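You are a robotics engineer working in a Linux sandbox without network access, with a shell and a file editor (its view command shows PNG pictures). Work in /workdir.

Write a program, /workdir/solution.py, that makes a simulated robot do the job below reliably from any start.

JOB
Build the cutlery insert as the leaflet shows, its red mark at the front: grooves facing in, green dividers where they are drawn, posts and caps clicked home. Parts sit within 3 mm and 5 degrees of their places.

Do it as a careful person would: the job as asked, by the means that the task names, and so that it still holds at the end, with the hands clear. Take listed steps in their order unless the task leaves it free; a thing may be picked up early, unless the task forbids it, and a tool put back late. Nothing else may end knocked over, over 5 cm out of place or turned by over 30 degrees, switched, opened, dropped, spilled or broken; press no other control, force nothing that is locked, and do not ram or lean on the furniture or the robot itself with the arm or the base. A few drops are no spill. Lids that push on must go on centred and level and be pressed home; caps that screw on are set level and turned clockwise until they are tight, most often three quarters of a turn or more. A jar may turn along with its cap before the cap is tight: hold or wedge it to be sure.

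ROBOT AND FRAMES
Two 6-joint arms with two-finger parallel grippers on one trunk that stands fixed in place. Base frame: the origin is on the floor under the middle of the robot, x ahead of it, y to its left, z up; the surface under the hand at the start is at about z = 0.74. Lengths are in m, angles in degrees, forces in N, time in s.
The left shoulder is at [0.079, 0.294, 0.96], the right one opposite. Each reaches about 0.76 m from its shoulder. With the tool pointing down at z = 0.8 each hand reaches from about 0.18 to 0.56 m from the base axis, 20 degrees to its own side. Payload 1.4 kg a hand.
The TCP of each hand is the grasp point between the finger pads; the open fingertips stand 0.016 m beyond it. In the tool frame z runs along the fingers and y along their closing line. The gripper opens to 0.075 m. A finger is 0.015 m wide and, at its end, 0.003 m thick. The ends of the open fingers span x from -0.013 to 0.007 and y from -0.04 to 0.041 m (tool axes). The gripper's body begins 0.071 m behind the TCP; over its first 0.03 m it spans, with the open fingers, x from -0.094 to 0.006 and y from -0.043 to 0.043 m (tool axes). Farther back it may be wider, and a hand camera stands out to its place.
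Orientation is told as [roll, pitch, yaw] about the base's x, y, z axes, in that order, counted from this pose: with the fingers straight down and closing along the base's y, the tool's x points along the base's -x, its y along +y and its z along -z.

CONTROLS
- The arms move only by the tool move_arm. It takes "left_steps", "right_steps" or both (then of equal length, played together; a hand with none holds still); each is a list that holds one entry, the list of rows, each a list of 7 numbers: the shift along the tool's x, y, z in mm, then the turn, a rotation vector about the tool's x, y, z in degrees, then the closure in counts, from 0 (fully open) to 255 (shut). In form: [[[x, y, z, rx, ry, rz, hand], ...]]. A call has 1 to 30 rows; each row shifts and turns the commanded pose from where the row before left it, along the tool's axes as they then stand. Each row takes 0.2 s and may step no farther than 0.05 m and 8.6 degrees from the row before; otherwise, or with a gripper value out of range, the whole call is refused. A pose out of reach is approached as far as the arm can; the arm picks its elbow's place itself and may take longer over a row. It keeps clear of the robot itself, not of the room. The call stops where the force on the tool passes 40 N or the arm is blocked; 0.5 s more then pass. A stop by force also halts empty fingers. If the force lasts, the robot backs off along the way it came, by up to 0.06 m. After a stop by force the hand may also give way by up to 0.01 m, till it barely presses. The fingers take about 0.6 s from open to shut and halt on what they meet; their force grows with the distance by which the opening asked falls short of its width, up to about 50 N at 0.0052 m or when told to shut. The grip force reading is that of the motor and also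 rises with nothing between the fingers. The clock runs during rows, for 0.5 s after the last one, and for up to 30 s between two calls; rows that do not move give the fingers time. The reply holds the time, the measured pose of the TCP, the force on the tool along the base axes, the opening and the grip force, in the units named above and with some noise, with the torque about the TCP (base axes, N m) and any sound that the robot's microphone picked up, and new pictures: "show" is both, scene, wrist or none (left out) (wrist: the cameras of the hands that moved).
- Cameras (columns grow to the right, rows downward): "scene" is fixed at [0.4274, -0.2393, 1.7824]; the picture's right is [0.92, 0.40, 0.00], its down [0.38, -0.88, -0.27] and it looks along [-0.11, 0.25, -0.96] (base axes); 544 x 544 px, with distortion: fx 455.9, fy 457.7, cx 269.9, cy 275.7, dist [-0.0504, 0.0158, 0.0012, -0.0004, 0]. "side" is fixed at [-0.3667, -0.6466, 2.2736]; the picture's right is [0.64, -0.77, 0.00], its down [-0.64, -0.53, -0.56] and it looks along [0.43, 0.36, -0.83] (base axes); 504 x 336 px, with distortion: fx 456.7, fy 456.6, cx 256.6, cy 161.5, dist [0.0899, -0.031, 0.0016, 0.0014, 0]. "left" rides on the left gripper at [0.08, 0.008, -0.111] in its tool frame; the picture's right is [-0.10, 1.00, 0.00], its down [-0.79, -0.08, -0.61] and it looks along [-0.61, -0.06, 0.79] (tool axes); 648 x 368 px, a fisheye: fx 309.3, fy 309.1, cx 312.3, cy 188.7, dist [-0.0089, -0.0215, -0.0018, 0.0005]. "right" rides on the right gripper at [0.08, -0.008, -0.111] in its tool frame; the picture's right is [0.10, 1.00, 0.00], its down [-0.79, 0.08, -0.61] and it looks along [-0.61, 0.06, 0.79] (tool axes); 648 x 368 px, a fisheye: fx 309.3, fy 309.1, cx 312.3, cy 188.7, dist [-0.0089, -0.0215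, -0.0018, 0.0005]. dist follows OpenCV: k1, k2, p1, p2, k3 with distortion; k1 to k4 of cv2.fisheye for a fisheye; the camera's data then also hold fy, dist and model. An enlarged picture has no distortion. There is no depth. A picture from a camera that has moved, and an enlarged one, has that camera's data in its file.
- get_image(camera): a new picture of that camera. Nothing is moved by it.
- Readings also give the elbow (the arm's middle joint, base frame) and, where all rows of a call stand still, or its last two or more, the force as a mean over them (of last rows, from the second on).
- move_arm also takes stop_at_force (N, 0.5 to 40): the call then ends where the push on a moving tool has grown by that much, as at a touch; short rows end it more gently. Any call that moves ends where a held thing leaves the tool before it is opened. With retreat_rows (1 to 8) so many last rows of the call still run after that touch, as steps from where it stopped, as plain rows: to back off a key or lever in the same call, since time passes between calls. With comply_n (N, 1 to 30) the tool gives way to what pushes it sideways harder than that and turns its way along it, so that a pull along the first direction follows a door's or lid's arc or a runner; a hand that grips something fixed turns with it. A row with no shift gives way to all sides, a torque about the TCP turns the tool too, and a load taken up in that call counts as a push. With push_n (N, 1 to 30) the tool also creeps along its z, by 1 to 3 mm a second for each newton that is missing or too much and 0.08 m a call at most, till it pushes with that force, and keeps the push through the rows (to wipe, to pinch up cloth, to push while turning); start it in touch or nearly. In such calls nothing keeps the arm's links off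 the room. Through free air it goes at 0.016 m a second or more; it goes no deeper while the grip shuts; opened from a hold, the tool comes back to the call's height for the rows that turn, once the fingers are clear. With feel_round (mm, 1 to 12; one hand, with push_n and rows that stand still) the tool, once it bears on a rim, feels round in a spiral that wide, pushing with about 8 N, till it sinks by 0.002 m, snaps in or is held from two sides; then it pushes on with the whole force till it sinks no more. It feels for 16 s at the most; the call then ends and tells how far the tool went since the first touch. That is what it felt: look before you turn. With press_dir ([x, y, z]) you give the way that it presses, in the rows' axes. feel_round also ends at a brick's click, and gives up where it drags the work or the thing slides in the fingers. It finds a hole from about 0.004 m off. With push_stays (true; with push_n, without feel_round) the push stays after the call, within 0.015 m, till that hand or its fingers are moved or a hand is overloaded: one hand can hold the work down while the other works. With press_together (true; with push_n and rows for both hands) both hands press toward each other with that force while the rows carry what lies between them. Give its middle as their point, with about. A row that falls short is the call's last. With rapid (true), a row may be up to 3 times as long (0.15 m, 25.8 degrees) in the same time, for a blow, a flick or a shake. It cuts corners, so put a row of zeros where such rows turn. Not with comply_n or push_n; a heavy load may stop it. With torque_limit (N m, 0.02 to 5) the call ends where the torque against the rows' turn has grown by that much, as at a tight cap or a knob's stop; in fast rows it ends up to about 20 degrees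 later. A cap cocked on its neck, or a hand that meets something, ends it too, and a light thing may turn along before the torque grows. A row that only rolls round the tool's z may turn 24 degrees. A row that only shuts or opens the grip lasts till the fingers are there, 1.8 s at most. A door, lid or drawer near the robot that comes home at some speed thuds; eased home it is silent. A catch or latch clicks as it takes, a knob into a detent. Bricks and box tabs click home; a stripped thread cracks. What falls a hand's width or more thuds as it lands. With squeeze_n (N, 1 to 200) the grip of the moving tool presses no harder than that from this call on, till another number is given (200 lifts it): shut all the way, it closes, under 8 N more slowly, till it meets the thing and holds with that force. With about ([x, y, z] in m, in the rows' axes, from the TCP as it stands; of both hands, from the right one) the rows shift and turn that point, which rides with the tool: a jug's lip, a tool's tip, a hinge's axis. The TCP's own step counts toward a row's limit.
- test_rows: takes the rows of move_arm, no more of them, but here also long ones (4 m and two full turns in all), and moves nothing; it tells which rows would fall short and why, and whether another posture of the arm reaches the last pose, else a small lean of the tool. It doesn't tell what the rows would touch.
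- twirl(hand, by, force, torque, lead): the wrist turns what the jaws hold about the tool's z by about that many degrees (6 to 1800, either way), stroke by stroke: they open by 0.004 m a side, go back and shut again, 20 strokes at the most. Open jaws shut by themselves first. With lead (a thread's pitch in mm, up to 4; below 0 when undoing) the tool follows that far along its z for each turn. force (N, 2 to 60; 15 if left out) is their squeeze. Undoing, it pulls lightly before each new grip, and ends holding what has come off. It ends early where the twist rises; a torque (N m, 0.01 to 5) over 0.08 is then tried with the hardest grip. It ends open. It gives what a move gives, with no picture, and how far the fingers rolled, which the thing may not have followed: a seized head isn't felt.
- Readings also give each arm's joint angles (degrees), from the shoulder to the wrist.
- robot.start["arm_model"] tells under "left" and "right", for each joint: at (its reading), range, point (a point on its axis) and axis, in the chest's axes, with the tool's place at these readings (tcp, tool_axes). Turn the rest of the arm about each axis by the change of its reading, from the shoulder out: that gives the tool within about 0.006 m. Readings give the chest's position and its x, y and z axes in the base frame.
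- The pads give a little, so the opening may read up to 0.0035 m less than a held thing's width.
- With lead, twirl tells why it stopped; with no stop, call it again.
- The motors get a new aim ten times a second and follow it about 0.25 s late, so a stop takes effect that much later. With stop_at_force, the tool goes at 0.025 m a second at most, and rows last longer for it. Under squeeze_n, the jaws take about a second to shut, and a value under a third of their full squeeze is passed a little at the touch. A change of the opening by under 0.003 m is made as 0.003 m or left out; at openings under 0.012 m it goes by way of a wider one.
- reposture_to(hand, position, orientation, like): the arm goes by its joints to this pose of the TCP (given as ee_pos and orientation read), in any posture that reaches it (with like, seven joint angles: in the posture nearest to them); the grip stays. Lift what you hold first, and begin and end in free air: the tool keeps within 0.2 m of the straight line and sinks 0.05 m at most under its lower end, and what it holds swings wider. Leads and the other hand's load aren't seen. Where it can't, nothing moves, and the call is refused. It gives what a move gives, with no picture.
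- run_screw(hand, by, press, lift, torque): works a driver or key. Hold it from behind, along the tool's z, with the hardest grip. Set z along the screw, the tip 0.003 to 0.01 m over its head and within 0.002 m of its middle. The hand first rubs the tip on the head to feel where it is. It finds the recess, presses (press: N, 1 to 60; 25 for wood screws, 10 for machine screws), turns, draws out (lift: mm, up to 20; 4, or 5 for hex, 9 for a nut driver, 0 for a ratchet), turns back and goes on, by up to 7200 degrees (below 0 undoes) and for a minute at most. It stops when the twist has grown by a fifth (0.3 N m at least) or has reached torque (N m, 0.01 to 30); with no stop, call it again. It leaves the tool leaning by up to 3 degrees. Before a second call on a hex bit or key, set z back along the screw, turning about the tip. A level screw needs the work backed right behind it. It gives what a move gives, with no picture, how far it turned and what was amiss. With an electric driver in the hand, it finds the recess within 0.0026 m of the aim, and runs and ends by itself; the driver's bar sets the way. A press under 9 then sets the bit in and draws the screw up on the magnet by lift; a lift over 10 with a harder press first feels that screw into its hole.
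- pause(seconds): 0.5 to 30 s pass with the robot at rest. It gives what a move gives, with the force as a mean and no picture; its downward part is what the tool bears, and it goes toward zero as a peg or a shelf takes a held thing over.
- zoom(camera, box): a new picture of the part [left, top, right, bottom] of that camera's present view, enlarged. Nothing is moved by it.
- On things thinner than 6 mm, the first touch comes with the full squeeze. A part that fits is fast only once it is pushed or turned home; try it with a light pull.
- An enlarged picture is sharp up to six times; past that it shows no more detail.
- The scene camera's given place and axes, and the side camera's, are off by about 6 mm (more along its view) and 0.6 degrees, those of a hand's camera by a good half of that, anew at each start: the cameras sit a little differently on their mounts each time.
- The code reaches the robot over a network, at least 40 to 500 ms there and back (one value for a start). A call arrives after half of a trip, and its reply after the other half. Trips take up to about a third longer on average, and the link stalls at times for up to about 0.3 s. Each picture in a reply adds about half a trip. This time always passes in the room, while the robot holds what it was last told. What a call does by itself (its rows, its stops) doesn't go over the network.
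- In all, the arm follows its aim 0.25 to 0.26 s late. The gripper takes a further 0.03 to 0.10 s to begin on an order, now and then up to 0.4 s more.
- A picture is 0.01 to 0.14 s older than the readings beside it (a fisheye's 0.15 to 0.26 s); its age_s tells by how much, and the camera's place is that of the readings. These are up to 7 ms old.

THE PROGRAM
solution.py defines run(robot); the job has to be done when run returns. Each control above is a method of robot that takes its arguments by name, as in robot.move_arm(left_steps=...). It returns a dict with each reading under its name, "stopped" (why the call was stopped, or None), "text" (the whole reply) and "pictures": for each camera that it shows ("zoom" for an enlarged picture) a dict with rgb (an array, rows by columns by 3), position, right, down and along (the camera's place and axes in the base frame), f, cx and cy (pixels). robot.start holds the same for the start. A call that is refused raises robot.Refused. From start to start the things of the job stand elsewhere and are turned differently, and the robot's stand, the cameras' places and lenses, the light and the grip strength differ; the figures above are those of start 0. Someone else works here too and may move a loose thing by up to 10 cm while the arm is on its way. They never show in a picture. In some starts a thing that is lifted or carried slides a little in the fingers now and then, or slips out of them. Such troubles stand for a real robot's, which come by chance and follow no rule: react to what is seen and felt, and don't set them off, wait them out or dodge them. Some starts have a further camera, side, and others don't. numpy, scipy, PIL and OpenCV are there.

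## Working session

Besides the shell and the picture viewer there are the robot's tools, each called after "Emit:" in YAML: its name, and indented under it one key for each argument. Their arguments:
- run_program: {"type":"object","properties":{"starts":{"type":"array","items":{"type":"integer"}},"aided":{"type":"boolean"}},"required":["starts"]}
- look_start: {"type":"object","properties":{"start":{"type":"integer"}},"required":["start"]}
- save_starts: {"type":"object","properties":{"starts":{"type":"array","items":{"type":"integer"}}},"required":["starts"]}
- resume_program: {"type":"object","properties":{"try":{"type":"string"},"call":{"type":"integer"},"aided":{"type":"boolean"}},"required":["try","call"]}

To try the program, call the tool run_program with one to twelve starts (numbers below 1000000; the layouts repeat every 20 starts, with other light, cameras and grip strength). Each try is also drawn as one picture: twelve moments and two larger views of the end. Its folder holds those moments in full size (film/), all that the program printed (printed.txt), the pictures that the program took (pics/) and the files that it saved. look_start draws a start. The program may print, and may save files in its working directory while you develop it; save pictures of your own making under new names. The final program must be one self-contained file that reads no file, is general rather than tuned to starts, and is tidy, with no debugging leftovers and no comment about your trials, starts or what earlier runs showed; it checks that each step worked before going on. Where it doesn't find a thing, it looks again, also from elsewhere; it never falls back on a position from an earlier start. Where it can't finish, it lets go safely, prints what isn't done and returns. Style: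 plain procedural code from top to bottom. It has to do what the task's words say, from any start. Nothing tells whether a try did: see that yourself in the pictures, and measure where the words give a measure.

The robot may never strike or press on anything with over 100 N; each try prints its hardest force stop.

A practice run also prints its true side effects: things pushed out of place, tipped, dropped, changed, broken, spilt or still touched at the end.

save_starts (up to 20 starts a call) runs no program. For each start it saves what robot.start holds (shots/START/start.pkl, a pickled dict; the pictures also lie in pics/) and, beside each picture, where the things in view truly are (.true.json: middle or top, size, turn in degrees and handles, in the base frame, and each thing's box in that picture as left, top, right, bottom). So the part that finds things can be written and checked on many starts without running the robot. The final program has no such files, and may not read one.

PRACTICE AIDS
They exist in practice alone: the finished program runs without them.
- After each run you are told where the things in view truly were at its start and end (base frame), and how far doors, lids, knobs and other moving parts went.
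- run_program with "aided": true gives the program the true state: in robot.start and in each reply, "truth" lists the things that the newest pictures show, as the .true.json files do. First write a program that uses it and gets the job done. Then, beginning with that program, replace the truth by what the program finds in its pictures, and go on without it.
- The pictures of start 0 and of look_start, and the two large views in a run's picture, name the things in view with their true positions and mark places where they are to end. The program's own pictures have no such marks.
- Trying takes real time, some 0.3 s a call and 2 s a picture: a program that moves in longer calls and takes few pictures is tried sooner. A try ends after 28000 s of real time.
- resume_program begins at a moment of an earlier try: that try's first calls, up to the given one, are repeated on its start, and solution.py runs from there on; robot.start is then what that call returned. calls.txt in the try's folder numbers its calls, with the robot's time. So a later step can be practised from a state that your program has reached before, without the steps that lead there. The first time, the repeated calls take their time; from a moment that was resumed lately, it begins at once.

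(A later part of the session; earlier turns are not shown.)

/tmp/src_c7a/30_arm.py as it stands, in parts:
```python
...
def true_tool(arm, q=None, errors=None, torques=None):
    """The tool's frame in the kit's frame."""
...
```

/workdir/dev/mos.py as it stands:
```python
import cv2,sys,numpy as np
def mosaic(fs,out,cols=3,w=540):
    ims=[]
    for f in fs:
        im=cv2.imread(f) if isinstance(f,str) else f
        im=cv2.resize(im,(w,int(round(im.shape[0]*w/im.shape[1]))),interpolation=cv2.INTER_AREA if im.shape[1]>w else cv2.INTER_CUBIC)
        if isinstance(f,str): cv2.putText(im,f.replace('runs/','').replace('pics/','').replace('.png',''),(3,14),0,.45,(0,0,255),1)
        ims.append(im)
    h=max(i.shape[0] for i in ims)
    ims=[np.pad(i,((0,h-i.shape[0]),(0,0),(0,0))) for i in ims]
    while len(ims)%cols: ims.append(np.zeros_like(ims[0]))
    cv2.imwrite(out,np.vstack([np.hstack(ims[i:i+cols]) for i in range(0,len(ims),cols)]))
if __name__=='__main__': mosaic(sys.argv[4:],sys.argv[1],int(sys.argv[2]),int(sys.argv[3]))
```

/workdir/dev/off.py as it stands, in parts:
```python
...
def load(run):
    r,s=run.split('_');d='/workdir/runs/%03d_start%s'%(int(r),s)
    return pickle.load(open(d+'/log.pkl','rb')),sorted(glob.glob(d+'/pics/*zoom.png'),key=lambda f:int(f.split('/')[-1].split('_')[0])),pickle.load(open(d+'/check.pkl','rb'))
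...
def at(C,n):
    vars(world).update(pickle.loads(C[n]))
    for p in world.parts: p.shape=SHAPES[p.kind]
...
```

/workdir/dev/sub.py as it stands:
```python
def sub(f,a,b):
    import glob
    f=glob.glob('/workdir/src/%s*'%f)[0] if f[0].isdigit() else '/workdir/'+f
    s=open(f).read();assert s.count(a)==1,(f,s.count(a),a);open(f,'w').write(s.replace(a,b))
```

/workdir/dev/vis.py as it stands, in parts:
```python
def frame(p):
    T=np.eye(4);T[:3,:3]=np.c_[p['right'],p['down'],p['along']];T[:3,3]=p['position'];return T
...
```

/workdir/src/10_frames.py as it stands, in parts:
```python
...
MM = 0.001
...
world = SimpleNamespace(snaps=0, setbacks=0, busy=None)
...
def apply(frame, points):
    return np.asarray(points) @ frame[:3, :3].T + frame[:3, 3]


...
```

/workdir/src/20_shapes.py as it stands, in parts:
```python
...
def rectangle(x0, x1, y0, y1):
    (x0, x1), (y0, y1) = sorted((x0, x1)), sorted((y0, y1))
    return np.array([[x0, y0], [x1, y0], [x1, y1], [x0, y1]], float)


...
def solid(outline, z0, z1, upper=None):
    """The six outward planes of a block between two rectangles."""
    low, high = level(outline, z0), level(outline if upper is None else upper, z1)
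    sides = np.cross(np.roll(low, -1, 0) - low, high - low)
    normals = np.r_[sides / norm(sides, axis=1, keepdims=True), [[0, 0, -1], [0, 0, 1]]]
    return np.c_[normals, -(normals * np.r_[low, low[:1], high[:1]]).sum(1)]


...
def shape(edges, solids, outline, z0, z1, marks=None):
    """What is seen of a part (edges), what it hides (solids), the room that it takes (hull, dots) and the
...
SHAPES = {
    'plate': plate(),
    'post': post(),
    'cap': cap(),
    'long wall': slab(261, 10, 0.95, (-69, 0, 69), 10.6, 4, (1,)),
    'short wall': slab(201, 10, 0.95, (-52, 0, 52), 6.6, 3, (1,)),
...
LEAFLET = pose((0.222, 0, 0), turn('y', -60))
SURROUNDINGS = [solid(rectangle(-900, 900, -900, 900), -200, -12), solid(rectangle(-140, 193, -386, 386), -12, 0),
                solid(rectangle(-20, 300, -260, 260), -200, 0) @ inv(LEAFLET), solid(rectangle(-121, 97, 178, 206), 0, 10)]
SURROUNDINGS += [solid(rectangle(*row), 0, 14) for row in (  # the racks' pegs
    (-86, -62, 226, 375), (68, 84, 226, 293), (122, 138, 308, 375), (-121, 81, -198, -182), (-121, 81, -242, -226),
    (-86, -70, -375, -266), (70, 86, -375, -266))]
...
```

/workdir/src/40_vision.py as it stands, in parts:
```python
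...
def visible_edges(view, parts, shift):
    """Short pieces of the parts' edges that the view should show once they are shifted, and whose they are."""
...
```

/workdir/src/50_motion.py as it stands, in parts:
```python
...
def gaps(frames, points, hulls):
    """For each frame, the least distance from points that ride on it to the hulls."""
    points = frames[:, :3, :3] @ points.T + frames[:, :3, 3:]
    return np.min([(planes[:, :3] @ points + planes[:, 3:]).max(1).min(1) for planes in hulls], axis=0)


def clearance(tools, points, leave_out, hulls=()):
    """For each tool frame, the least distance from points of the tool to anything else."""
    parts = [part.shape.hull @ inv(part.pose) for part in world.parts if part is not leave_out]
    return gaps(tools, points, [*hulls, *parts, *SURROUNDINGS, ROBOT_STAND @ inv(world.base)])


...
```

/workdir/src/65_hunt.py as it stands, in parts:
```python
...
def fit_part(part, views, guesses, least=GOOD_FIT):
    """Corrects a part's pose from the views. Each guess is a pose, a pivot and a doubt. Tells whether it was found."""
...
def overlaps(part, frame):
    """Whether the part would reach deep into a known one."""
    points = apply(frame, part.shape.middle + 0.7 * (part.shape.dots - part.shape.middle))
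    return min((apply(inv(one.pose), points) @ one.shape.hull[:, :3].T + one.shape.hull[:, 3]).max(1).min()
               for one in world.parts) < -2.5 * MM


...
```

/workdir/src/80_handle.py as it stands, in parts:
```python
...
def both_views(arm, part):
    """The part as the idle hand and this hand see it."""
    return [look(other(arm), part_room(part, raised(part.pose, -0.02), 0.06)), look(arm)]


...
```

```bash
cd /workdir; python3 dev/show.py 30_48 380 570 -k note | cut -c1-200 | grep -v -E "hover|landed|seen in|close-up|fits|marks" | head -50
```

```text
n385 gripped 9.4 [ 0.29 -2.73  1.18  0.86 -0.01 -0.51]
n409 right_up 4 11 [-0.16  0.31  1.2   0.11 -0.34  0.05] [ 17.  60.  51.  36.  64. -74.]
n412 right_up 4 11 [ 1.76 -0.32  0.99  0.1  -0.66  0.07] [ 17.  60.  52.  35.  65. -75.]
n415 right_up 4 11 [-3.11  1.01 -1.76  0.16  0.51  0.06] [ 17.  61.  51.  34.  65. -75.]
n418 right_up 4 11 [-1.54  0.28 -0.07 -0.    0.45 -0.13] [ 17.  61.  52.  32.  66. -75.]
n420 seated [ -0.96   0.91 -44.76   0.26  22.91  -0.1 ] [-0.1, 0.4, 0.1]
n424 put long wall [ 0.06  0.05 -0.2  -0.04  0.13  0.01]
n424 checkpoint 424 calls+zooms
n424 carry long wall left 0.2 lean 0 w 10.0 grip [-4.62  0.   44.83] [  0. -20.   0.] to [-108.    0.]
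n431 gripped 9.5 [ 1.53 -0.4   1.56 -0.05 -0.1   0.2 ]
n451 seated [ 0.21 -0.26  0.19  0.15 -0.26  0.01] [1.2, -1.9, 5.0]
n455 put long wall [-0.07  0.12 -0.24 -0.17 -0.08 -0.01]
n455 checkpoint 455 calls+zooms
n455 carry short wall left 3.5 lean 0 w 10.0 grip [-74.67   0.    42.84] [  0. -40.   0.] to [   0. -138.]
n463 gripped 9.2 [-0.61  0.07 -0.2   0.28 -0.47  0.23]
n494 seated [-0.72 -0.68 -0.54 -0.12 -0.2  -0.23] [-1.0, -1.0, 1.3]
n498 put short wall [ 0.35  0.46 -0.17  0.4   0.05  0.07]
n498 checkpoint 498 calls+zooms
n498 carry short wall left 0.5 lean 0 w 10.0 grip [-3.36  0.   45.53] [  0. -10.   0.] to [-45.  35.]
n508 gripped 9.4 [ 0.23  0.64 -0.36 -0.55  0.45 -0.31]
n510 ! trouble the left arm was stopped: stopped in row 6 (left hand): the held thing left the tool; the commanded pose is now the measured one
n519 ! found short wall 3 0.67 [-20. 182.   1.] [-0.   -0.99  0.15]
n519 ! trouble no hand can bring a short wall to its place
n525 ! found short wall 3 0.64 [-19. 182.  -1.] [-0.01 -1.    0.06]
n525 ! trouble no hand can bring a short wall to its place
n531 ! found short wall 3 0.64 [-20. 181.   2.] [ 0.   -0.99  0.15]
n531 ! trouble no hand can bring a short wall to its place
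n537 ! found short wall 3 0.63 [-21. 181.   2.] [ 0.   -0.99  0.15]
n537 ! trouble no hand can bring a short wall to its place
n543 ! found short wall 3 0.64 [-22. 181.   2.] [-0.   -0.99  0.15]
n543 ! trouble no hand can bring a short wall to its place
n549 ! found short wall 3 0.63 [-20. 181.   2.] [ 0.   -0.99  0.15]
n549 ! trouble no hand can bring a short wall to its place
n555 ! found short wall 3 0.63 [-20. 181.   2.] [-0.   -0.99  0.14]
n555 ! trouble no hand can bring a short wall to its place
n561 ! found short wall 3 0.64 [-22. 181.   2.] [-0.   -0.99  0.15]
n561 ! trouble no hand can bring a short wall to its place
```

```bash
cd /workdir; python3 dev/show.py 30_48 508 519 -k fit,call | cut -c1-170 | tail -12; ls runs/030_start48/film | tail -4; ls runs/030_start48/pics | wc -l
```

```text
n519 [909] short wall 0.57 [-24.66   7.38   0.92  -0.38   0.09  -0.02] sd [0.11 0.28 0.08 0.55 0.06 0.21] [(230, 87), (231, 76), (232, 88)]
n519 [910] short wall 0.61 [-3.31  0.18  0.13  0.95 -0.04  0.14] sd [0.11 0.24 0.08 0.54 0.06 0.22] [(230, 87), (231, 79), (232, 83)]
n519 [911] short wall 0.52 [-18.56   7.61   1.05   0.77   0.04  -0.04] sd [0.16 0.3  0.09 0.59 0.07 0.24] [(230, 87), (231, 67), (232, 84)]
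n519 [912] short wall 0.54 [ 0.14  0.01 -0.    0.25  0.01 -0.12] sd [0.16 0.26 0.08 0.59 0.07 0.24] [(230, 87), (231, 67), (232, 83)]
n519 [913] short wall 0.60 [18.87  7.56  1.07  0.82  0.06  0.  ] sd [0.12 0.24 0.07 0.55 0.06 0.21] [(230, 87), (231, 79), (232, 84)]
n519 [914] short wall 0.63 [-0.11 -0.   -0.01 -0.16  0.    0.1 ] sd [0.13 0.24 0.07 0.54 0.07 0.22] [(230, 87), (231, 79), (232, 84)]
n519 [915] short wall 0.45 [ -0.77  -8.92   2.85 -19.01   0.15   0.24] sd [0.09 0.12 0.14 0.24 0.12 0.06] [(230, 97), (231, 170), (232, 135)]
n519 [916] short wall 0.59 [-0.01 -1.46  0.14 -3.44  0.04 -0.  ] sd [0.09 0.07 0.14 0.17 0.12 0.05] [(230, 101), (231, 171), (232, 135)]
n519 [917] short wall 0.60 [ -1.15  14.7   -4.81 -17.35   0.06   0.18] sd [0.13 0.2  0.18 0.51 0.1  0.19] [(230, 110), (231, 80), (232, 109)]
n519 [918] short wall 0.64 [-0.05  1.25 -0.21 -4.35  0.05 -0.12] sd [0.12 0.23 0.08 0.53 0.07 0.22] [(230, 87), (231, 79), (232, 84)]
n519 [919] short wall 0.22 [ -8.75  -5.4  -39.83  20.85   0.37   2.83] sd [0.4  0.2  0.37 0.49 0.32 0.11] [(230, 135), (231, 112), (232, 69)]
n519 [920] short wall 0.28 [ 0.39 -0.66 -0.14 -1.51 -0.38  0.23] sd [0.33 0.17 0.38 0.41 0.33 0.08] [(230, 135), (231, 110), (232, 69)]
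08_526s.png
09_717s.png
10_800s.png
11_938s.png
516
```

```bash
cd /workdir; python3 dev/show.py 30_48 -z 230 231 232 >/dev/null
```

```text
(no output)
```

View /workdir/v/a.png

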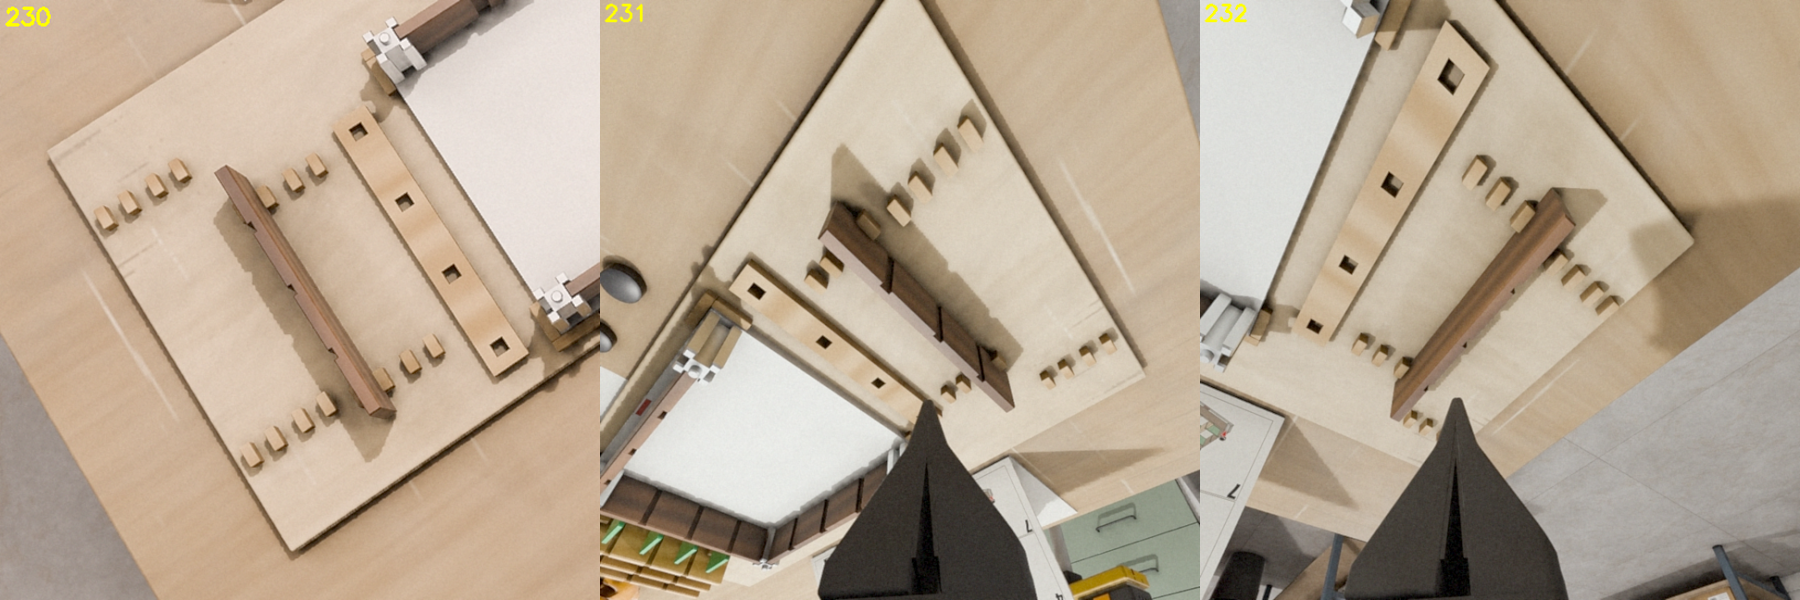

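```bash
cd /workdir; python3 dev/show.py 30_48 508 526 -k note | grep -E "fits|marks" | cut -c1-250; cat > dev/t12.py <<'E'
from off import *
L,Z,C=load('30_48')
at(C,498)
f=[e for e in L if e['k']=='fit' and e['n']==519 and e['what']=='short wall']
for e in f[1::2]: print(round(e['score'],2),apply(e['pose'],SHAPES['short wall'].middle)/MM,e['pose'][2,:3])
E
cd dev; python3 t12.py
```

```text
n519 fits [0.61, 0.62, 0.62, 0.62, 0.67, 0.62, 0.62, 0.61, 0.62, 0.61, 0.67, 0.64, 0.65, 0.62, 0.61, 0.6, 0.61, 0.61, 0.61, 0.54, 0.63, 0.59, 0.64, 0.28]
n519 marks short wall [0.57 0.1 ]
n525 fits [0.63, 0.63, 0.62, 0.63, 0.63, 0.64, 0.64, 0.62, 0.63, 0.63, 0.63, 0.63, 0.64, 0.63, 0.64, 0.64, 0.63, 0.63, 0.64, 0.64, 0.62, 0.63, 0.64, 0.36]
n525 marks short wall [0.7  0.16]
0.61 [ -0.47 279.62  24.27] [-0.  0.  1.]
0.62 [-20.84 181.48  -2.6 ] [-0.   -1.    0.01]
0.62 [-21.01 181.49  -2.56] [-0.   -1.    0.01]
0.62 [-22.72 181.47  -2.58] [-0.   -1.    0.01]
0.67 [-21.07 181.51   1.18] [ 0.01 -0.99 -0.15]
0.62 [-20.97 181.48  -2.56] [-0.   -1.    0.01]
0.62 [-19.38 181.59  -2.46] [ 0.   -1.    0.03]
0.61 [ -0.49 279.64  24.27] [-0.  0.  1.]
0.62 [-20.98 181.48  -2.53] [-0.   -1.    0.01]
0.61 [ -0.47 279.62  24.27] [-0.  0.  1.]
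0.67 [-19.57 181.52   1.1 ] [ 0.   -0.99 -0.15]
0.64 [-20.94 181.59  -1.29] [-0.   -1.    0.09]
0.65 [-20.85 181.61  -2.41] [ 0.   -1.    0.03]
0.62 [-20.85 181.49  -2.57] [-0.   -1.    0.01]
0.61 [-20.94 181.49  -2.52] [-0.   -1.    0.01]
0.6 [-21.04 181.87   7.99] [-0.   -0.99 -0.16]
0.61 [-21.1  181.31  -2.43] [-0.   -1.   -0.01]
0.61 [ -0.47 279.62  24.27] [-0.  0.  1.]
0.61 [-22.7  181.48  -2.56] [-0.   -1.    0.01]
0.54 [  1.85 181.46  -2.62] [ 0.   -1.    0.02]
0.63 [-20.97 181.48  -2.56] [-0.   -1.    0.01]
0.59 [ -0.5  279.62  24.28] [-0.  0.  1.]
0.64 [-20.94 181.5   -2.5 ] [-0.   -1.    0.01]
0.28 [ 79.68 380.83  -9.86] [-0.01 -0.05  1.  ]
```

```bash
cd /workdir; cat > /tmp/e.py <<'E'
import sys; sys.path.insert(0,'dev')
from sub import sub
sub('20','''SURROUNDINGS = [solid(rectangle(-900, 900, -900, 900), -200, -12), solid(rectangle(-140, 193, -386, 386), -12, 0),
                solid(rectangle(-20, 300, -260, 260), -200, 0) @ inv(LEAFLET), solid(rectangle(-121, 97, 178, 206), 0, 10)]
SURROUNDINGS += [solid(rectangle(*row), 0, 14) for row in (  # the racks' pegs
''','''FURNITURE = [solid(rectangle(-900, 900, -900, 900), -200, -12),  # table
             solid(rectangle(-140, 193, -386, 386), -40, 0),  # board
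             solid(rectangle(-121, 97, 178, 206), -40, 10),  # the posts' rack
             solid(rectangle(-20, 300, -260, 260), -200, 0) @ inv(LEAFLET)]
PEG_ROWS = [solid(rectangle(*row), 0, 14) for row in (
''')
sub('50','*SURROUNDINGS,','*FURNITURE, *PEG_ROWS,')
sub('65','''    """Whether the part would reach deep into a known one."""
    points = apply(frame, part.shape.middle + 0.7 * (part.shape.dots - part.shape.middle))
    return min((apply(inv(one.pose), points) @ one.shape.hull[:, :3].T + one.shape.hull[:, 3]).max(1).min()
               for one in world.parts) < -2.5 * MM
''','''    """Whether the part would reach deep into a known one or into the furniture."""
    core = part.shape.middle + 0.7 * (part.shape.dots - part.shape.middle)
    return gaps(frame[None], core, [one.shape.hull @ inv(one.pose) for one in world.parts] + FURNITURE)[0] < -2.5 * MM
''')
E
python3 /tmp/e.py; grep -n SURROUNDINGS src/*.py dev/debug.py
for r in "30_41 105 120" "30_43 876 890" "30_46 90 116"; do python3 dev/show.py $r -k fit,note | grep -v -E "kit" | cut -c1-190 | tail -16; echo; done
```

```text
n107 gripped 26.9 [ 0.07  0.72 -0.84  0.03  0.13 -0.45]
n111 [183] cap 0.66 [-0.2  -0.65 -0.71  0.21 -0.83  0.09] sd [0.15 0.22 0.23 0.73 0.41 0.83] [(56, 14), (57, 25)]
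n114 [187] cap 0.00 [ 0.  0.  0. -0.  0.  0.] sd [1.2 0.7 1.2 1.  1.5 1. ] [(59, 2), (60, 6)]
n114 [188] cap 0.00 [ 0.  0.  0. -0.  0.  0.] sd [5.  1.5 5.  3.  8.  3. ] [(59, 2), (60, 6)]
n114 [189] cap 0.00 [ 0.  0.  0. -0.  0.  0.] sd [12.  1. 12.  2. 20.  2.] [(59, 2), (60, 6)]
n114 ! trouble the cap is not to be seen in the fingers
n117 [194] cap 0.64 [-0.02  0.22  0.12 -0.14 -0.4   0.03] sd [0.41 0.24 0.74 0.76 0.49 0.85] [(61, 2), (62, 23)]
n117 checkpoint 117 calls+zooms
n117 carry cap left 0.0 lean 0 w 28.0 grip [-8.46  2.72 19.26] [-14.84 -38.64  -0.04] to [-108. -138.]

n879 gripped 26.6 [-2.53 -0.09  1.51 -0.14 -1.   -0.03]
n882 [1563] cap 0.00 [ 0. -0. -0.  0. -0.  0.] sd [1.2 0.7 1.2 1.  1.5 1. ] [(394, 4), (395, 0)]
n882 [1564] cap 0.00 [ 0. -0. -0.  0. -0.  0.] sd [5.  1.5 5.  3.  8.  3. ] [(394, 4), (395, 0)]
n882 [1565] cap 0.00 [ 0. -0. -0.  0. -0.  0.] sd [12.  1. 12.  2. 20.  2.] [(394, 4), (395, 0)]
n882 ! trouble the cap is not to be seen in the fingers
n885 [1570] cap 0.69 [-2.94 -0.05  0.99 -1.11 -0.3   0.56] sd [0.14 0.18 0.17 0.67 0.44 0.93] [(396, 15), (397, 23)]
n885 checkpoint 885 calls+zooms
n885 carry cap right 0.0 lean 0 w 28.0 grip [-5.6  -1.46 19.28] [ 15.62 -25.7   -1.38] to [-108.  138.]
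n888 [1576] cap 0.68 [ 0.05 -0.03  0.07  0.11 -0.1  -0.05] sd [0.12 0.18 0.14 0.68 0.46 0.93] [(398, 12), (399, 22)]

n98 checkpoint 98 calls+zooms
n98 carry cap left 0.0 lean 0 w 28.0 grip [-6.59  3.52 19.34] [-30.32 -38.79   0.41] to [140. 270.]
n101 [173] cap 0.00 [ 0. -0.  0.  0.  0.  0.] sd [1.2 0.7 1.2 1.  1.5 1. ] [(53, 1), (54, 0)]
n101 [174] cap 0.00 [ 0. -0.  0.  0.  0.  0.] sd [5.  1.5 5.  3.  8.  3. ] [(53, 1), (54, 0)]
n101 [175] cap 0.00 [ 0. -0.  0.  0.  0.  0.] sd [12.  1. 12.  2. 20.  2.] [(53, 1), (54, 0)]
n101 ! trouble the cap is not to be seen in the fingers
n104 [180] cap 0.65 [ 0.22  0.06 -0.34  0.08 -0.24 -0.09] sd [0.43 0.21 0.74 0.73 0.48 0.84] [(55, 1), (56, 24)]
n104 checkpoint 104 calls+zooms
n104 carry cap left 0.0 lean 0 w 28.0 grip [-6.29  3.27 19.22] [-30.43 -38.54   0.56] to [140. 270.]
n107 [186] cap 0.63 [-0.05  0.18  0.16 -0.28  0.04  0.18] sd [0.61 0.27 0.92 0.79 0.52 0.89] [(57, 1), (58, 14)]
n110 seated [-1.59 -0.46 -2.1   0.06  0.42 -0.03] [1.9, -1.7, 0.7]
n114 [196] cap 0.00 [0. 0. 0. 0. 0. 0.] sd [1.5 1.5 0.5 0.3 0.3 1.5] [(60, 10), (61, 0)]
n114 [197] cap 0.00 [ 0.  0.  0.  0. -0.  0.] sd [2. 2. 3. 2. 2. 2.] [(60, 10), (61, 0)]
n114 [198] cap 0.00 [0. 0. 0. 0. 0. 0.] sd [ 3.  3. 12.  6.  5.  3.] [(60, 10), (61, 0)]
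n114 [199] cap 0.00 [ 0.  0.  0.  0. -0.  0.] sd [ 3.  3. 12.  6.  5.  3.] [(60, 10), (61, 0)]
n114 ! trouble the cap is not where it was put
```

```bash
cd /workdir; python3 dev/show.py 30_46 -z 53 54 61 >/dev/null; cp v/a.png v/b.png; python3 dev/show.py 30_43 -z 394 395 397 >/dev/null; python3 -c "
import cv2,numpy as np
a,b=cv2.imread('v/a.png'),cv2.imread('v/b.png');cv2.imwrite('v/a.png',cv2.resize(np.vstack([b,a]),None,fx=.75,fy=.75))"
```

```text
(no output)
```

View /workdir/v/a.png

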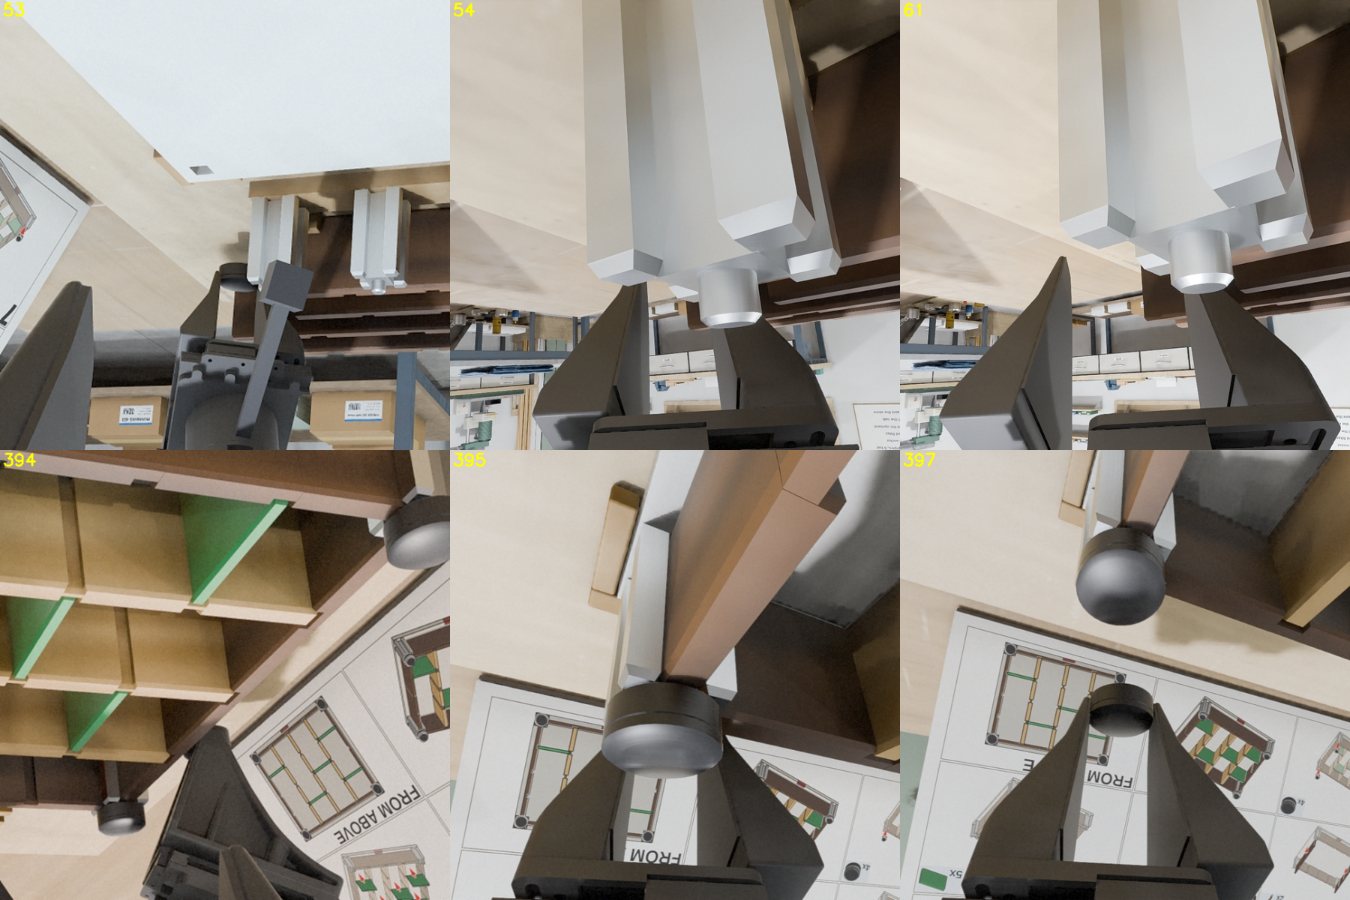

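```bash
cd /workdir; cat > /tmp/e.py <<'E'
import sys; sys.path.insert(0,'dev')
from sub import sub
sub('80','''def check_hold(arm):''','''def in_sight(part, views):
    return sum(len(visible_edges(view, [part], np.eye(4))[0]) for view in views) >= 20


def check_hold(arm):''')
sub('80','''    if not fit_part(part, both_views(arm, part), [(part.pose, true_tool(arm), doubt) for doubt in doubts]):
''','''    views = both_views(arm, part)
    if not fit_part(part, views, [(part.pose, true_tool(arm), doubt) for doubt in doubts]) and in_sight(part, views):
''')
sub('80','''        if sum(len(visible_edges(view, [part], np.eye(4))[0]) for view in views) >= 20:
''','''        if in_sight(part, views):
''')
sub('80','''    if not fit_part(part, both_views(arm, part), [(end, end, close), (last, last, loose), (end, end, wide), (last, last, wide)], 0.35):
        raise''','''    guesses, views = [(end, end, close), (last, last, loose), (end, end, wide), (last, last, wide)], both_views(arm, part)
    if not fit_part(part, views, guesses, 0.35) and (part.home.entry or in_sight(part, views)):
        raise''')
E
python3 /tmp/e.py; cat dev/build.sh; dev/build.sh x4 30_48 498
```

```text
#!/bin/bash
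# build.sh EXPERIMENT [RUN_START CALL] : dev build, optionally with the world of a checkpoint
cd /workdir; cat src/*.py dev/debug.py dev/$1.py > solution.py
python3 - $2 $3 >> solution.py <<'P'
import sys,pickle,base64
if len(sys.argv)>1:
    r,s=sys.argv[1].split('_');print('BLOB =',repr(base64.b64encode(pickle.load(open('runs/%03d_start%s/check.pkl'%(int(r),s),'rb'))[int(sys.argv[2])]).decode()))
else: print('BLOB = None')
P
python3 -c "import solution" && echo built
built
```

Emit:
resume_program:
  try: "030_start48"
  call: 498

```text
start 48: the program ran to its end; ended at 1334 s after 597 calls; force stops 0; side effects: none; picture: runs/031_start48/film.png
truly, at the start (base frame, m): long dark wall middle [0.57, 0.412, 0.777], turned 0.0 degrees; short dark wall middle [0.54, 0.33, 0.777], turned 0.0 degrees; long dark wall middle [0.57, 0.371, 0.777], turned 0.0 degrees; short dark wall middle [0.54, 0.289, 0.777], turned 0.0 degrees; pale long divider middle [0.54, -0.23, 0.777], turned 0.0 degrees; pale long divider middle [0.54, -0.271, 0.777], turned 0.0 degrees; pale long divider middle [0.54, -0.312, 0.777], turned 0.0 degrees; green cross divider middle [0.43, -0.162, 0.777], turned -90.0 degrees; green cross divider middle [0.475, -0.162, 0.777], turned -90.0 degrees; green cross divider middle [0.52, -0.162, 0.777], turned -90.0 degrees; green cross divider middle [0.565, -0.162, 0.777], turned -90.0 degrees; green cross divider middle [0.61, -0.162, 0.777], turned -90.0 degrees; slotted corner post middle [0.435, 0.242, 0.786], turned -90.0 degrees; black post cap middle [0.71, 0.155, 0.758], turned -90.0 degrees; slotted corner post middle [0.497, 0.242, 0.786], turned -90.0 degrees; black post cap middle [0.698, 0.101, 0.758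], turned 140.0 degrees
truly, at the end (base frame, m): long dark wall middle [0.432, 0.051, 0.787], turned -90.0 degrees; short dark wall middle [0.54, 0.189, 0.787], turned 180.0 degrees; long dark wall middle [0.648, 0.051, 0.787], turned 90.0 degrees; short dark wall middle [0.539, -0.088, 0.787], turned 0.0 degrees; pale long divider middle [0.54, 0.12, 0.787], turned 0.0 degrees; pale long divider middle [0.539, 0.051, 0.787], turned 0.0 degrees; pale long divider middle [0.539, -0.018, 0.787], turned 0.0 degrees; green cross divider middle [0.591, 0.155, 0.787], turned -90.0 degrees; green cross divider middle [0.591, 0.016, 0.787], turned -90.0 degrees; green cross divider middle [0.539, 0.085, 0.787], turned -90.0 degrees; green cross divider middle [0.487, 0.155, 0.787], turned -90.0 degrees; green cross divider middle [0.487, -0.054, 0.787], turned -90.0 degrees; slotted corner post middle [0.648, -0.088, 0.786], turned 180.0 degrees; black post cap middle [0.432, 0.189, 0.819], turned -89.0 degrees; slotted corner post middle [0.432, -0.087, 0.786], turned -89.0 degrees; black post cap middle [0.432, -0.087, 0.819], turned 138.0 degrees
```

```bash
cd /workdir; dev/build.sh x10
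```

```text
built
```

Emit:
run_program:
  starts: [60,68,71,74,62,77]

```text
start 60: the program ran to its end; ended at 1542 s after 987 calls; force stops 0; side effects: none; picture: runs/032_start60/film.png
truly, at the start (base frame, m): long dark wall middle [0.42, 0.362, 0.777], turned 0.0 degrees; short dark wall middle [0.39, 0.28, 0.777], turned 0.0 degrees; long dark wall middle [0.42, 0.321, 0.777], turned 0.0 degrees; short dark wall middle [0.39, 0.239, 0.777], turned 0.0 degrees; pale long divider middle [0.39, -0.28, 0.777], turned 0.0 degrees; pale long divider middle [0.39, -0.321, 0.777], turned 0.0 degrees; pale long divider middle [0.39, -0.362, 0.777], turned 0.0 degrees; green cross divider middle [0.28, -0.212, 0.777], turned -90.0 degrees; green cross divider middle [0.325, -0.212, 0.777], turned -90.0 degrees; green cross divider middle [0.37, -0.212, 0.777], turned -90.0 degrees; green cross divider middle [0.415, -0.212, 0.777], turned -90.0 degrees; green cross divider middle [0.46, -0.212, 0.777], turned -90.0 degrees; slotted corner post middle [0.285, 0.192, 0.786], turned -90.0 degrees; black post cap middle [0.55, 0.128, 0.758], turned -60.0 degrees; slotted corner post middle [0.347, 0.192, 0.786], turned -90.0 degrees; black post cap middle [0.555, 0.017, 0.758], turned -69.0 degrees
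truly, at the end (base frame, m): long dark wall middle [0.281, 0.0, 0.787], turned -90.0 degrees; short dark wall middle [0.389, 0.139, 0.787], turned 0.0 degrees; long dark wall middle [0.497, 0.001, 0.787], turned 90.0 degrees; short dark wall middle [0.389, -0.138, 0.787], turned 0.0 degrees; pale long divider middle [0.388, 0.069, 0.787], turned 0.0 degrees; pale long divider middle [0.388, 0.001, 0.787], turned 0.0 degrees; pale long divider middle [0.389, -0.069, 0.787], turned -180.0 degrees; green cross divider middle [0.44, 0.105, 0.787], turned -90.0 degrees; green cross divider middle [0.441, -0.033, 0.787], turned -90.0 degrees; green cross divider middle [0.336, 0.103, 0.787], turned -90.0 degrees; green cross divider middle [0.389, 0.035, 0.787], turned -90.0 degrees; green cross divider middle [0.336, -0.104, 0.787], turned -90.0 degrees; slotted corner post middle [0.497, -0.138, 0.786], turned -90.0 degrees; black post cap middle [0.497, 0.138, 0.819], turned -150.0 degrees; slotted corner post middle [0.497, 0.138, 0.786], turned -90.0 degrees; black post cap middle [0.281, 0.138, 0.819], turned -71.0 degrees

start 68: the program ran to its end; ended at 1263 s after 656 calls; force stops 1, the hardest at 40 N; side effects: none; picture: runs/032_start68/film.png
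truly, at the start (base frame, m): long dark wall middle [0.57, 0.412, 0.777], turned 0.0 degrees; short dark wall middle [0.54, 0.33, 0.777], turned 0.0 degrees; long dark wall middle [0.57, 0.371, 0.777], turned 0.0 degrees; short dark wall middle [0.54, 0.289, 0.777], turned 0.0 degrees; pale long divider middle [0.54, -0.23, 0.777], turned 0.0 degrees; pale long divider middle [0.54, -0.271, 0.777], turned 0.0 degrees; pale long divider middle [0.54, -0.312, 0.777], turned 0.0 degrees; green cross divider middle [0.43, -0.162, 0.777], turned -90.0 degrees; green cross divider middle [0.475, -0.162, 0.777], turned -90.0 degrees; green cross divider middle [0.52, -0.162, 0.777], turned -90.0 degrees; green cross divider middle [0.565, -0.162, 0.777], turned -90.0 degrees; green cross divider middle [0.61, -0.162, 0.777], turned -90.0 degrees; slotted corner post middle [0.435, 0.242, 0.786], turned -90.0 degrees; black post cap middle [0.71, 0.155, 0.758], turned -90.0 degrees; slotted corner post middle [0.497, 0.242, 0.786], turned -90.0 degrees; black post cap middle [0.698, 0.101, 0.758], turned 140.0 degrees
truly, at the end (base frame, m): long dark wall middle [0.559, 0.366, 0.769], turned -2.0 degrees; short dark wall middle [0.54, 0.331, 0.777], turned 0.0 degrees; long dark wall middle [0.648, 0.05, 0.787], turned 90.0 degrees; short dark wall middle [0.54, 0.289, 0.777], turned 0.0 degrees; pale long divider middle [0.54, -0.23, 0.777], turned 0.0 degrees; pale long divider middle [0.54, -0.271, 0.777], turned 0.0 degrees; pale long divider middle [0.54, -0.312, 0.777], turned 0.0 degrees; green cross divider middle [0.43, -0.162, 0.777], turned -90.0 degrees; green cross divider middle [0.475, -0.162, 0.777], turned -90.0 degrees; green cross divider middle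 [0.52, -0.162, 0.777], turned -90.0 degrees; green cross divider middle [0.565, -0.162, 0.777], turned -90.0 degrees; green cross divider middle [0.61, -0.162, 0.777], turned -90.0 degrees; slotted corner post middle [0.647, -0.088, 0.786], turned 180.0 degrees; black post cap middle [0.362, 0.159, 0.746], turned -16.0 degrees; slotted corner post middle [0.431, -0.088, 0.786], turned -91.0 degrees; black post cap middle [0.363, 0.089, 0.746], turned 65.0 degrees
Stopped, as no hand can bring a long wall to its place. Not fitted: 1 x long wall, 2 x short wall, 3 x pale divider, 5 x green divider, 4 x cap

start 71: the program ran to its end; ended at 834 s after 391 calls; force stops 0; side effects: none; picture: runs/032_start71/film.png
truly, at the start (base frame, m): long dark wall middle [0.57, 0.362, 0.777], turned 0.0 degrees; short dark wall middle [0.54, 0.28, 0.777], turned 0.0 degrees; long dark wall middle [0.57, 0.321, 0.777], turned 0.0 degrees; short dark wall middle [0.54, 0.239, 0.777], turned 0.0 degrees; pale long divider middle [0.54, -0.28, 0.777], turned 0.0 degrees; pale long divider middle [0.54, -0.321, 0.777], turned 0.0 degrees; pale long divider middle [0.54, -0.362, 0.777], turned 0.0 degrees; green cross divider middle [0.43, -0.212, 0.777], turned -90.0 degrees; green cross divider middle [0.475, -0.212, 0.777], turned -90.0 degrees; green cross divider middle [0.52, -0.212, 0.777], turned -90.0 degrees; green cross divider middle [0.565, -0.212, 0.777], turned -90.0 degrees; green cross divider middle [0.61, -0.212, 0.777], turned -90.0 degrees; slotted corner post middle [0.435, 0.192, 0.786], turned -90.0 degrees; black post cap middle [0.7, 0.103, 0.758], turned -15.0 degrees; slotted corner post middle [0.497, 0.192, 0.786], turned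 -90.0 degrees; black post cap middle [0.71, 0.035, 0.758], turned -90.0 degrees
truly, at the end (base frame, m): long dark wall middle [0.57, 0.362, 0.777], turned 0.0 degrees; short dark wall middle [0.54, 0.28, 0.777], turned 0.0 degrees; long dark wall middle [0.57, 0.321, 0.777], turned 0.0 degrees; short dark wall middle [0.54, 0.241, 0.777], turned 0.0 degrees; pale long divider middle [0.54, -0.28, 0.777], turned 0.0 degrees; pale long divider middle [0.54, -0.321, 0.777], turned 0.0 degrees; pale long divider middle [0.54, -0.362, 0.777], turned 0.0 degrees; green cross divider middle [0.43, -0.212, 0.777], turned -90.0 degrees; green cross divider middle [0.475, -0.212, 0.777], turned -90.0 degrees; green cross divider middle [0.52, -0.212, 0.777], turned -90.0 degrees; green cross divider middle [0.565, -0.212, 0.777], turned -90.0 degrees; green cross divider middle [0.61, -0.212, 0.777], turned -90.0 degrees; slotted corner post middle [0.648, -0.138, 0.786], turned 180.0 degrees; black post cap middle [0.362, 0.11, 0.746], turned 50.0 degrees; slotted corner post middle [0.443, 0.214, 0.773], turned -129.0 degrees; black post cap middle [0.362, 0.041, 0.746], turned -31.0 degrees
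Stopped, as no hand can bring a post to its place. Not fitted: 1 x post, 2 x long wall, 2 x short wall, 3 x pale divider, 5 x green divider, 4 x cap

start 74: the program ran to its end; ended at 771 s after 334 calls; force stops 0; side effects: none; picture: runs/032_start74/film.png
truly, at the start (base frame, m): long dark wall middle [0.52, 0.412, 0.777], turned 0.0 degrees; short dark wall middle [0.49, 0.33, 0.777], turned 0.0 degrees; long dark wall middle [0.52, 0.371, 0.777], turned 0.0 degrees; short dark wall middle [0.49, 0.289, 0.777], turned 0.0 degrees; pale long divider middle [0.49, -0.23, 0.777], turned 0.0 degrees; pale long divider middle [0.49, -0.271, 0.777], turned 0.0 degrees; pale long divider middle [0.49, -0.312, 0.777], turned 0.0 degrees; green cross divider middle [0.38, -0.162, 0.777], turned -90.0 degrees; green cross divider middle [0.425, -0.162, 0.777], turned -90.0 degrees; green cross divider middle [0.47, -0.162, 0.777], turned -90.0 degrees; green cross divider middle [0.515, -0.162, 0.777], turned -90.0 degrees; green cross divider middle [0.56, -0.162, 0.777], turned -90.0 degrees; slotted corner post middle [0.385, 0.242, 0.786], turned -90.0 degrees; black post cap middle [0.665, 0.215, 0.758], turned -75.0 degrees; slotted corner post middle [0.447, 0.242, 0.786], turned -90.0 degrees; black post cap middle [0.66, 0.085, 0.758], turned -90.0 degrees
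truly, at the end (base frame, m): long dark wall middle [0.52, 0.412, 0.777], turned 0.0 degrees; short dark wall middle [0.49, 0.33, 0.777], turned 0.0 degrees; long dark wall middle [0.52, 0.371, 0.777], turned 0.0 degrees; short dark wall middle [0.49, 0.289, 0.777], turned 0.0 degrees; pale long divider middle [0.49, -0.23, 0.777], turned 0.0 degrees; pale long divider middle [0.49, -0.271, 0.777], turned 0.0 degrees; pale long divider middle [0.49, -0.312, 0.777], turned 0.0 degrees; green cross divider middle [0.38, -0.162, 0.777], turned -90.0 degrees; green cross divider middle [0.425, -0.162, 0.777], turned -90.0 degrees; green cross divider middle [0.47, -0.162, 0.777], turned -90.0 degrees; green cross divider middle [0.515, -0.162, 0.777], turned -90.0 degrees; green cross divider middle [0.56, -0.162, 0.777], turned -90.0 degrees; slotted corner post middle [0.323, -0.178, 0.755], turned 77.0 degrees; black post cap middle [0.311, 0.23, 0.746], turned -31.0 degrees; slotted corner post middle [0.597, -0.088, 0.786], turned -91.0 degrees; black post cap middle [0.31, 0.088, 0.746], turned -165.0 degrees
Stopped, as no hand can bring a post to its place. Not fitted: 1 x post, 2 x long wall, 2 x short wall, 3 x pale divider, 5 x green divider, 4 x cap

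start 62: the program ran to its end; ended at 2797 s after 2911 calls; force stops 0; side effects: none; picture: runs/032_start62/film.png
truly, at the start (base frame, m): long dark wall middle [0.47, 0.412, 0.777], turned 0.0 degrees; short dark wall middle [0.44, 0.33, 0.777], turned 0.0 degrees; long dark wall middle [0.47, 0.371, 0.777], turned 0.0 degrees; short dark wall middle [0.44, 0.289, 0.777], turned 0.0 degrees; pale long divider middle [0.44, -0.23, 0.777], turned 0.0 degrees; pale long divider middle [0.44, -0.271, 0.777], turned 0.0 degrees; pale long divider middle [0.44, -0.312, 0.777], turned 0.0 degrees; green cross divider middle [0.33, -0.162, 0.777], turned -90.0 degrees; green cross divider middle [0.375, -0.162, 0.777], turned -90.0 degrees; green cross divider middle [0.42, -0.162, 0.777], turned -90.0 degrees; green cross divider middle [0.465, -0.162, 0.777], turned -90.0 degrees; green cross divider middle [0.51, -0.162, 0.777], turned -90.0 degrees; slotted corner post middle [0.335, 0.242, 0.786], turned -90.0 degrees; black post cap middle [0.61, 0.194, 0.758], turned -74.0 degrees; slotted corner post middle [0.397, 0.242, 0.786], turned -90.0 degrees; black post cap middle [0.61, 0.085, 0.758], turned -90.0 degrees
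truly, at the end (base frame, m): long dark wall middle [0.33, 0.051, 0.787], turned -90.0 degrees; short dark wall middle [0.438, 0.189, 0.787], turned -180.0 degrees; long dark wall middle [0.572, 0.048, 0.767], turned 110.0 degrees; short dark wall middle [0.439, -0.087, 0.787], turned 0.0 degrees; pale long divider middle [0.443, 0.12, 0.793], turned 0.0 degrees; pale long divider middle [0.44, -0.271, 0.777], turned 0.0 degrees; pale long divider middle [0.44, -0.312, 0.777], turned 0.0 degrees; green cross divider middle [0.33, -0.162, 0.777], turned -90.0 degrees; green cross divider middle [0.375, -0.162, 0.777], turned -90.0 degrees; green cross divider middle [0.42, -0.162, 0.777], turned -90.0 degrees; green cross divider middle [0.465, -0.162, 0.777], turned -90.0 degrees; green cross divider middle [0.51, -0.162, 0.777], turned -90.0 degrees; slotted corner post middle [0.331, -0.087, 0.786], turned -90.0 degrees; black post cap middle [0.61, 0.194, 0.758], turned -74.0 degrees; slotted corner post middle [0.547, -0.087, 0.786], turned -91.0 degrees; black post cap middle [0.579, -0.222, 0.758], turned 159.0 degrees
Stopped, as the pale divider does not go home. Not fitted: 3 x pale divider, 5 x green divider, 4 x cap

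start 77: the program ran to its end; ended at 4431 s after 1618 calls; force stops 0; side effects: none; picture: runs/032_start77/film.png
truly, at the start (base frame, m): long dark wall middle [0.42, 0.412, 0.777], turned 0.0 degrees; short dark wall middle [0.39, 0.33, 0.777], turned 0.0 degrees; long dark wall middle [0.42, 0.371, 0.777], turned 0.0 degrees; short dark wall middle [0.39, 0.289, 0.777], turned 0.0 degrees; pale long divider middle [0.39, -0.23, 0.777], turned 0.0 degrees; pale long divider middle [0.39, -0.271, 0.777], turned 0.0 degrees; pale long divider middle [0.39, -0.312, 0.777], turned 0.0 degrees; green cross divider middle [0.28, -0.162, 0.777], turned -90.0 degrees; green cross divider middle [0.325, -0.162, 0.777], turned -90.0 degrees; green cross divider middle [0.37, -0.162, 0.777], turned -90.0 degrees; green cross divider middle [0.415, -0.162, 0.777], turned -90.0 degrees; green cross divider middle [0.46, -0.162, 0.777], turned -90.0 degrees; slotted corner post middle [0.285, 0.242, 0.786], turned -90.0 degrees; black post cap middle [0.548, 0.173, 0.758], turned 91.0 degrees; slotted corner post middle [0.347, 0.242, 0.786], turned -90.0 degrees; black post cap middle [0.56, 0.085, 0.758], turned -90.0 degrees
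truly, at the end (base frame, m): long dark wall middle [0.282, 0.051, 0.787], turned -90.0 degrees; short dark wall middle [0.39, 0.189, 0.787], turned -180.0 degrees; long dark wall middle [0.499, 0.051, 0.787], turned 90.0 degrees; short dark wall middle [0.39, -0.088, 0.787], turned 0.0 degrees; pale long divider middle [0.391, 0.051, 0.787], turned -180.0 degrees; pale long divider middle [0.39, 0.12, 0.787], turned 0.0 degrees; pale long divider middle [0.39, -0.018, 0.787], turned 0.0 degrees; green cross divider middle [0.442, 0.155, 0.787], turned -90.0 degrees; green cross divider middle [0.442, 0.017, 0.787], turned -91.0 degrees; green cross divider middle [0.391, 0.086, 0.787], turned -89.0 degrees; green cross divider middle [0.409, 0.024, 0.823], turned -80.0 degrees; green cross divider middle [0.338, 0.155, 0.787], turned -90.0 degrees; slotted corner post middle [0.282, 0.188, 0.786], turned 0.0 degrees; black post cap middle [0.548, 0.173, 0.758], turned 91.0 degrees; slotted corner post middle [0.499, -0.087, 0.786], turned 0.0 degrees; black post cap middle [0.56, 0.085, 0.758], turned -90.0 degrees
Stopped, as the left arm was stopped: out of reach. Not fitted: 1 x green divider, 4 x cap
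```

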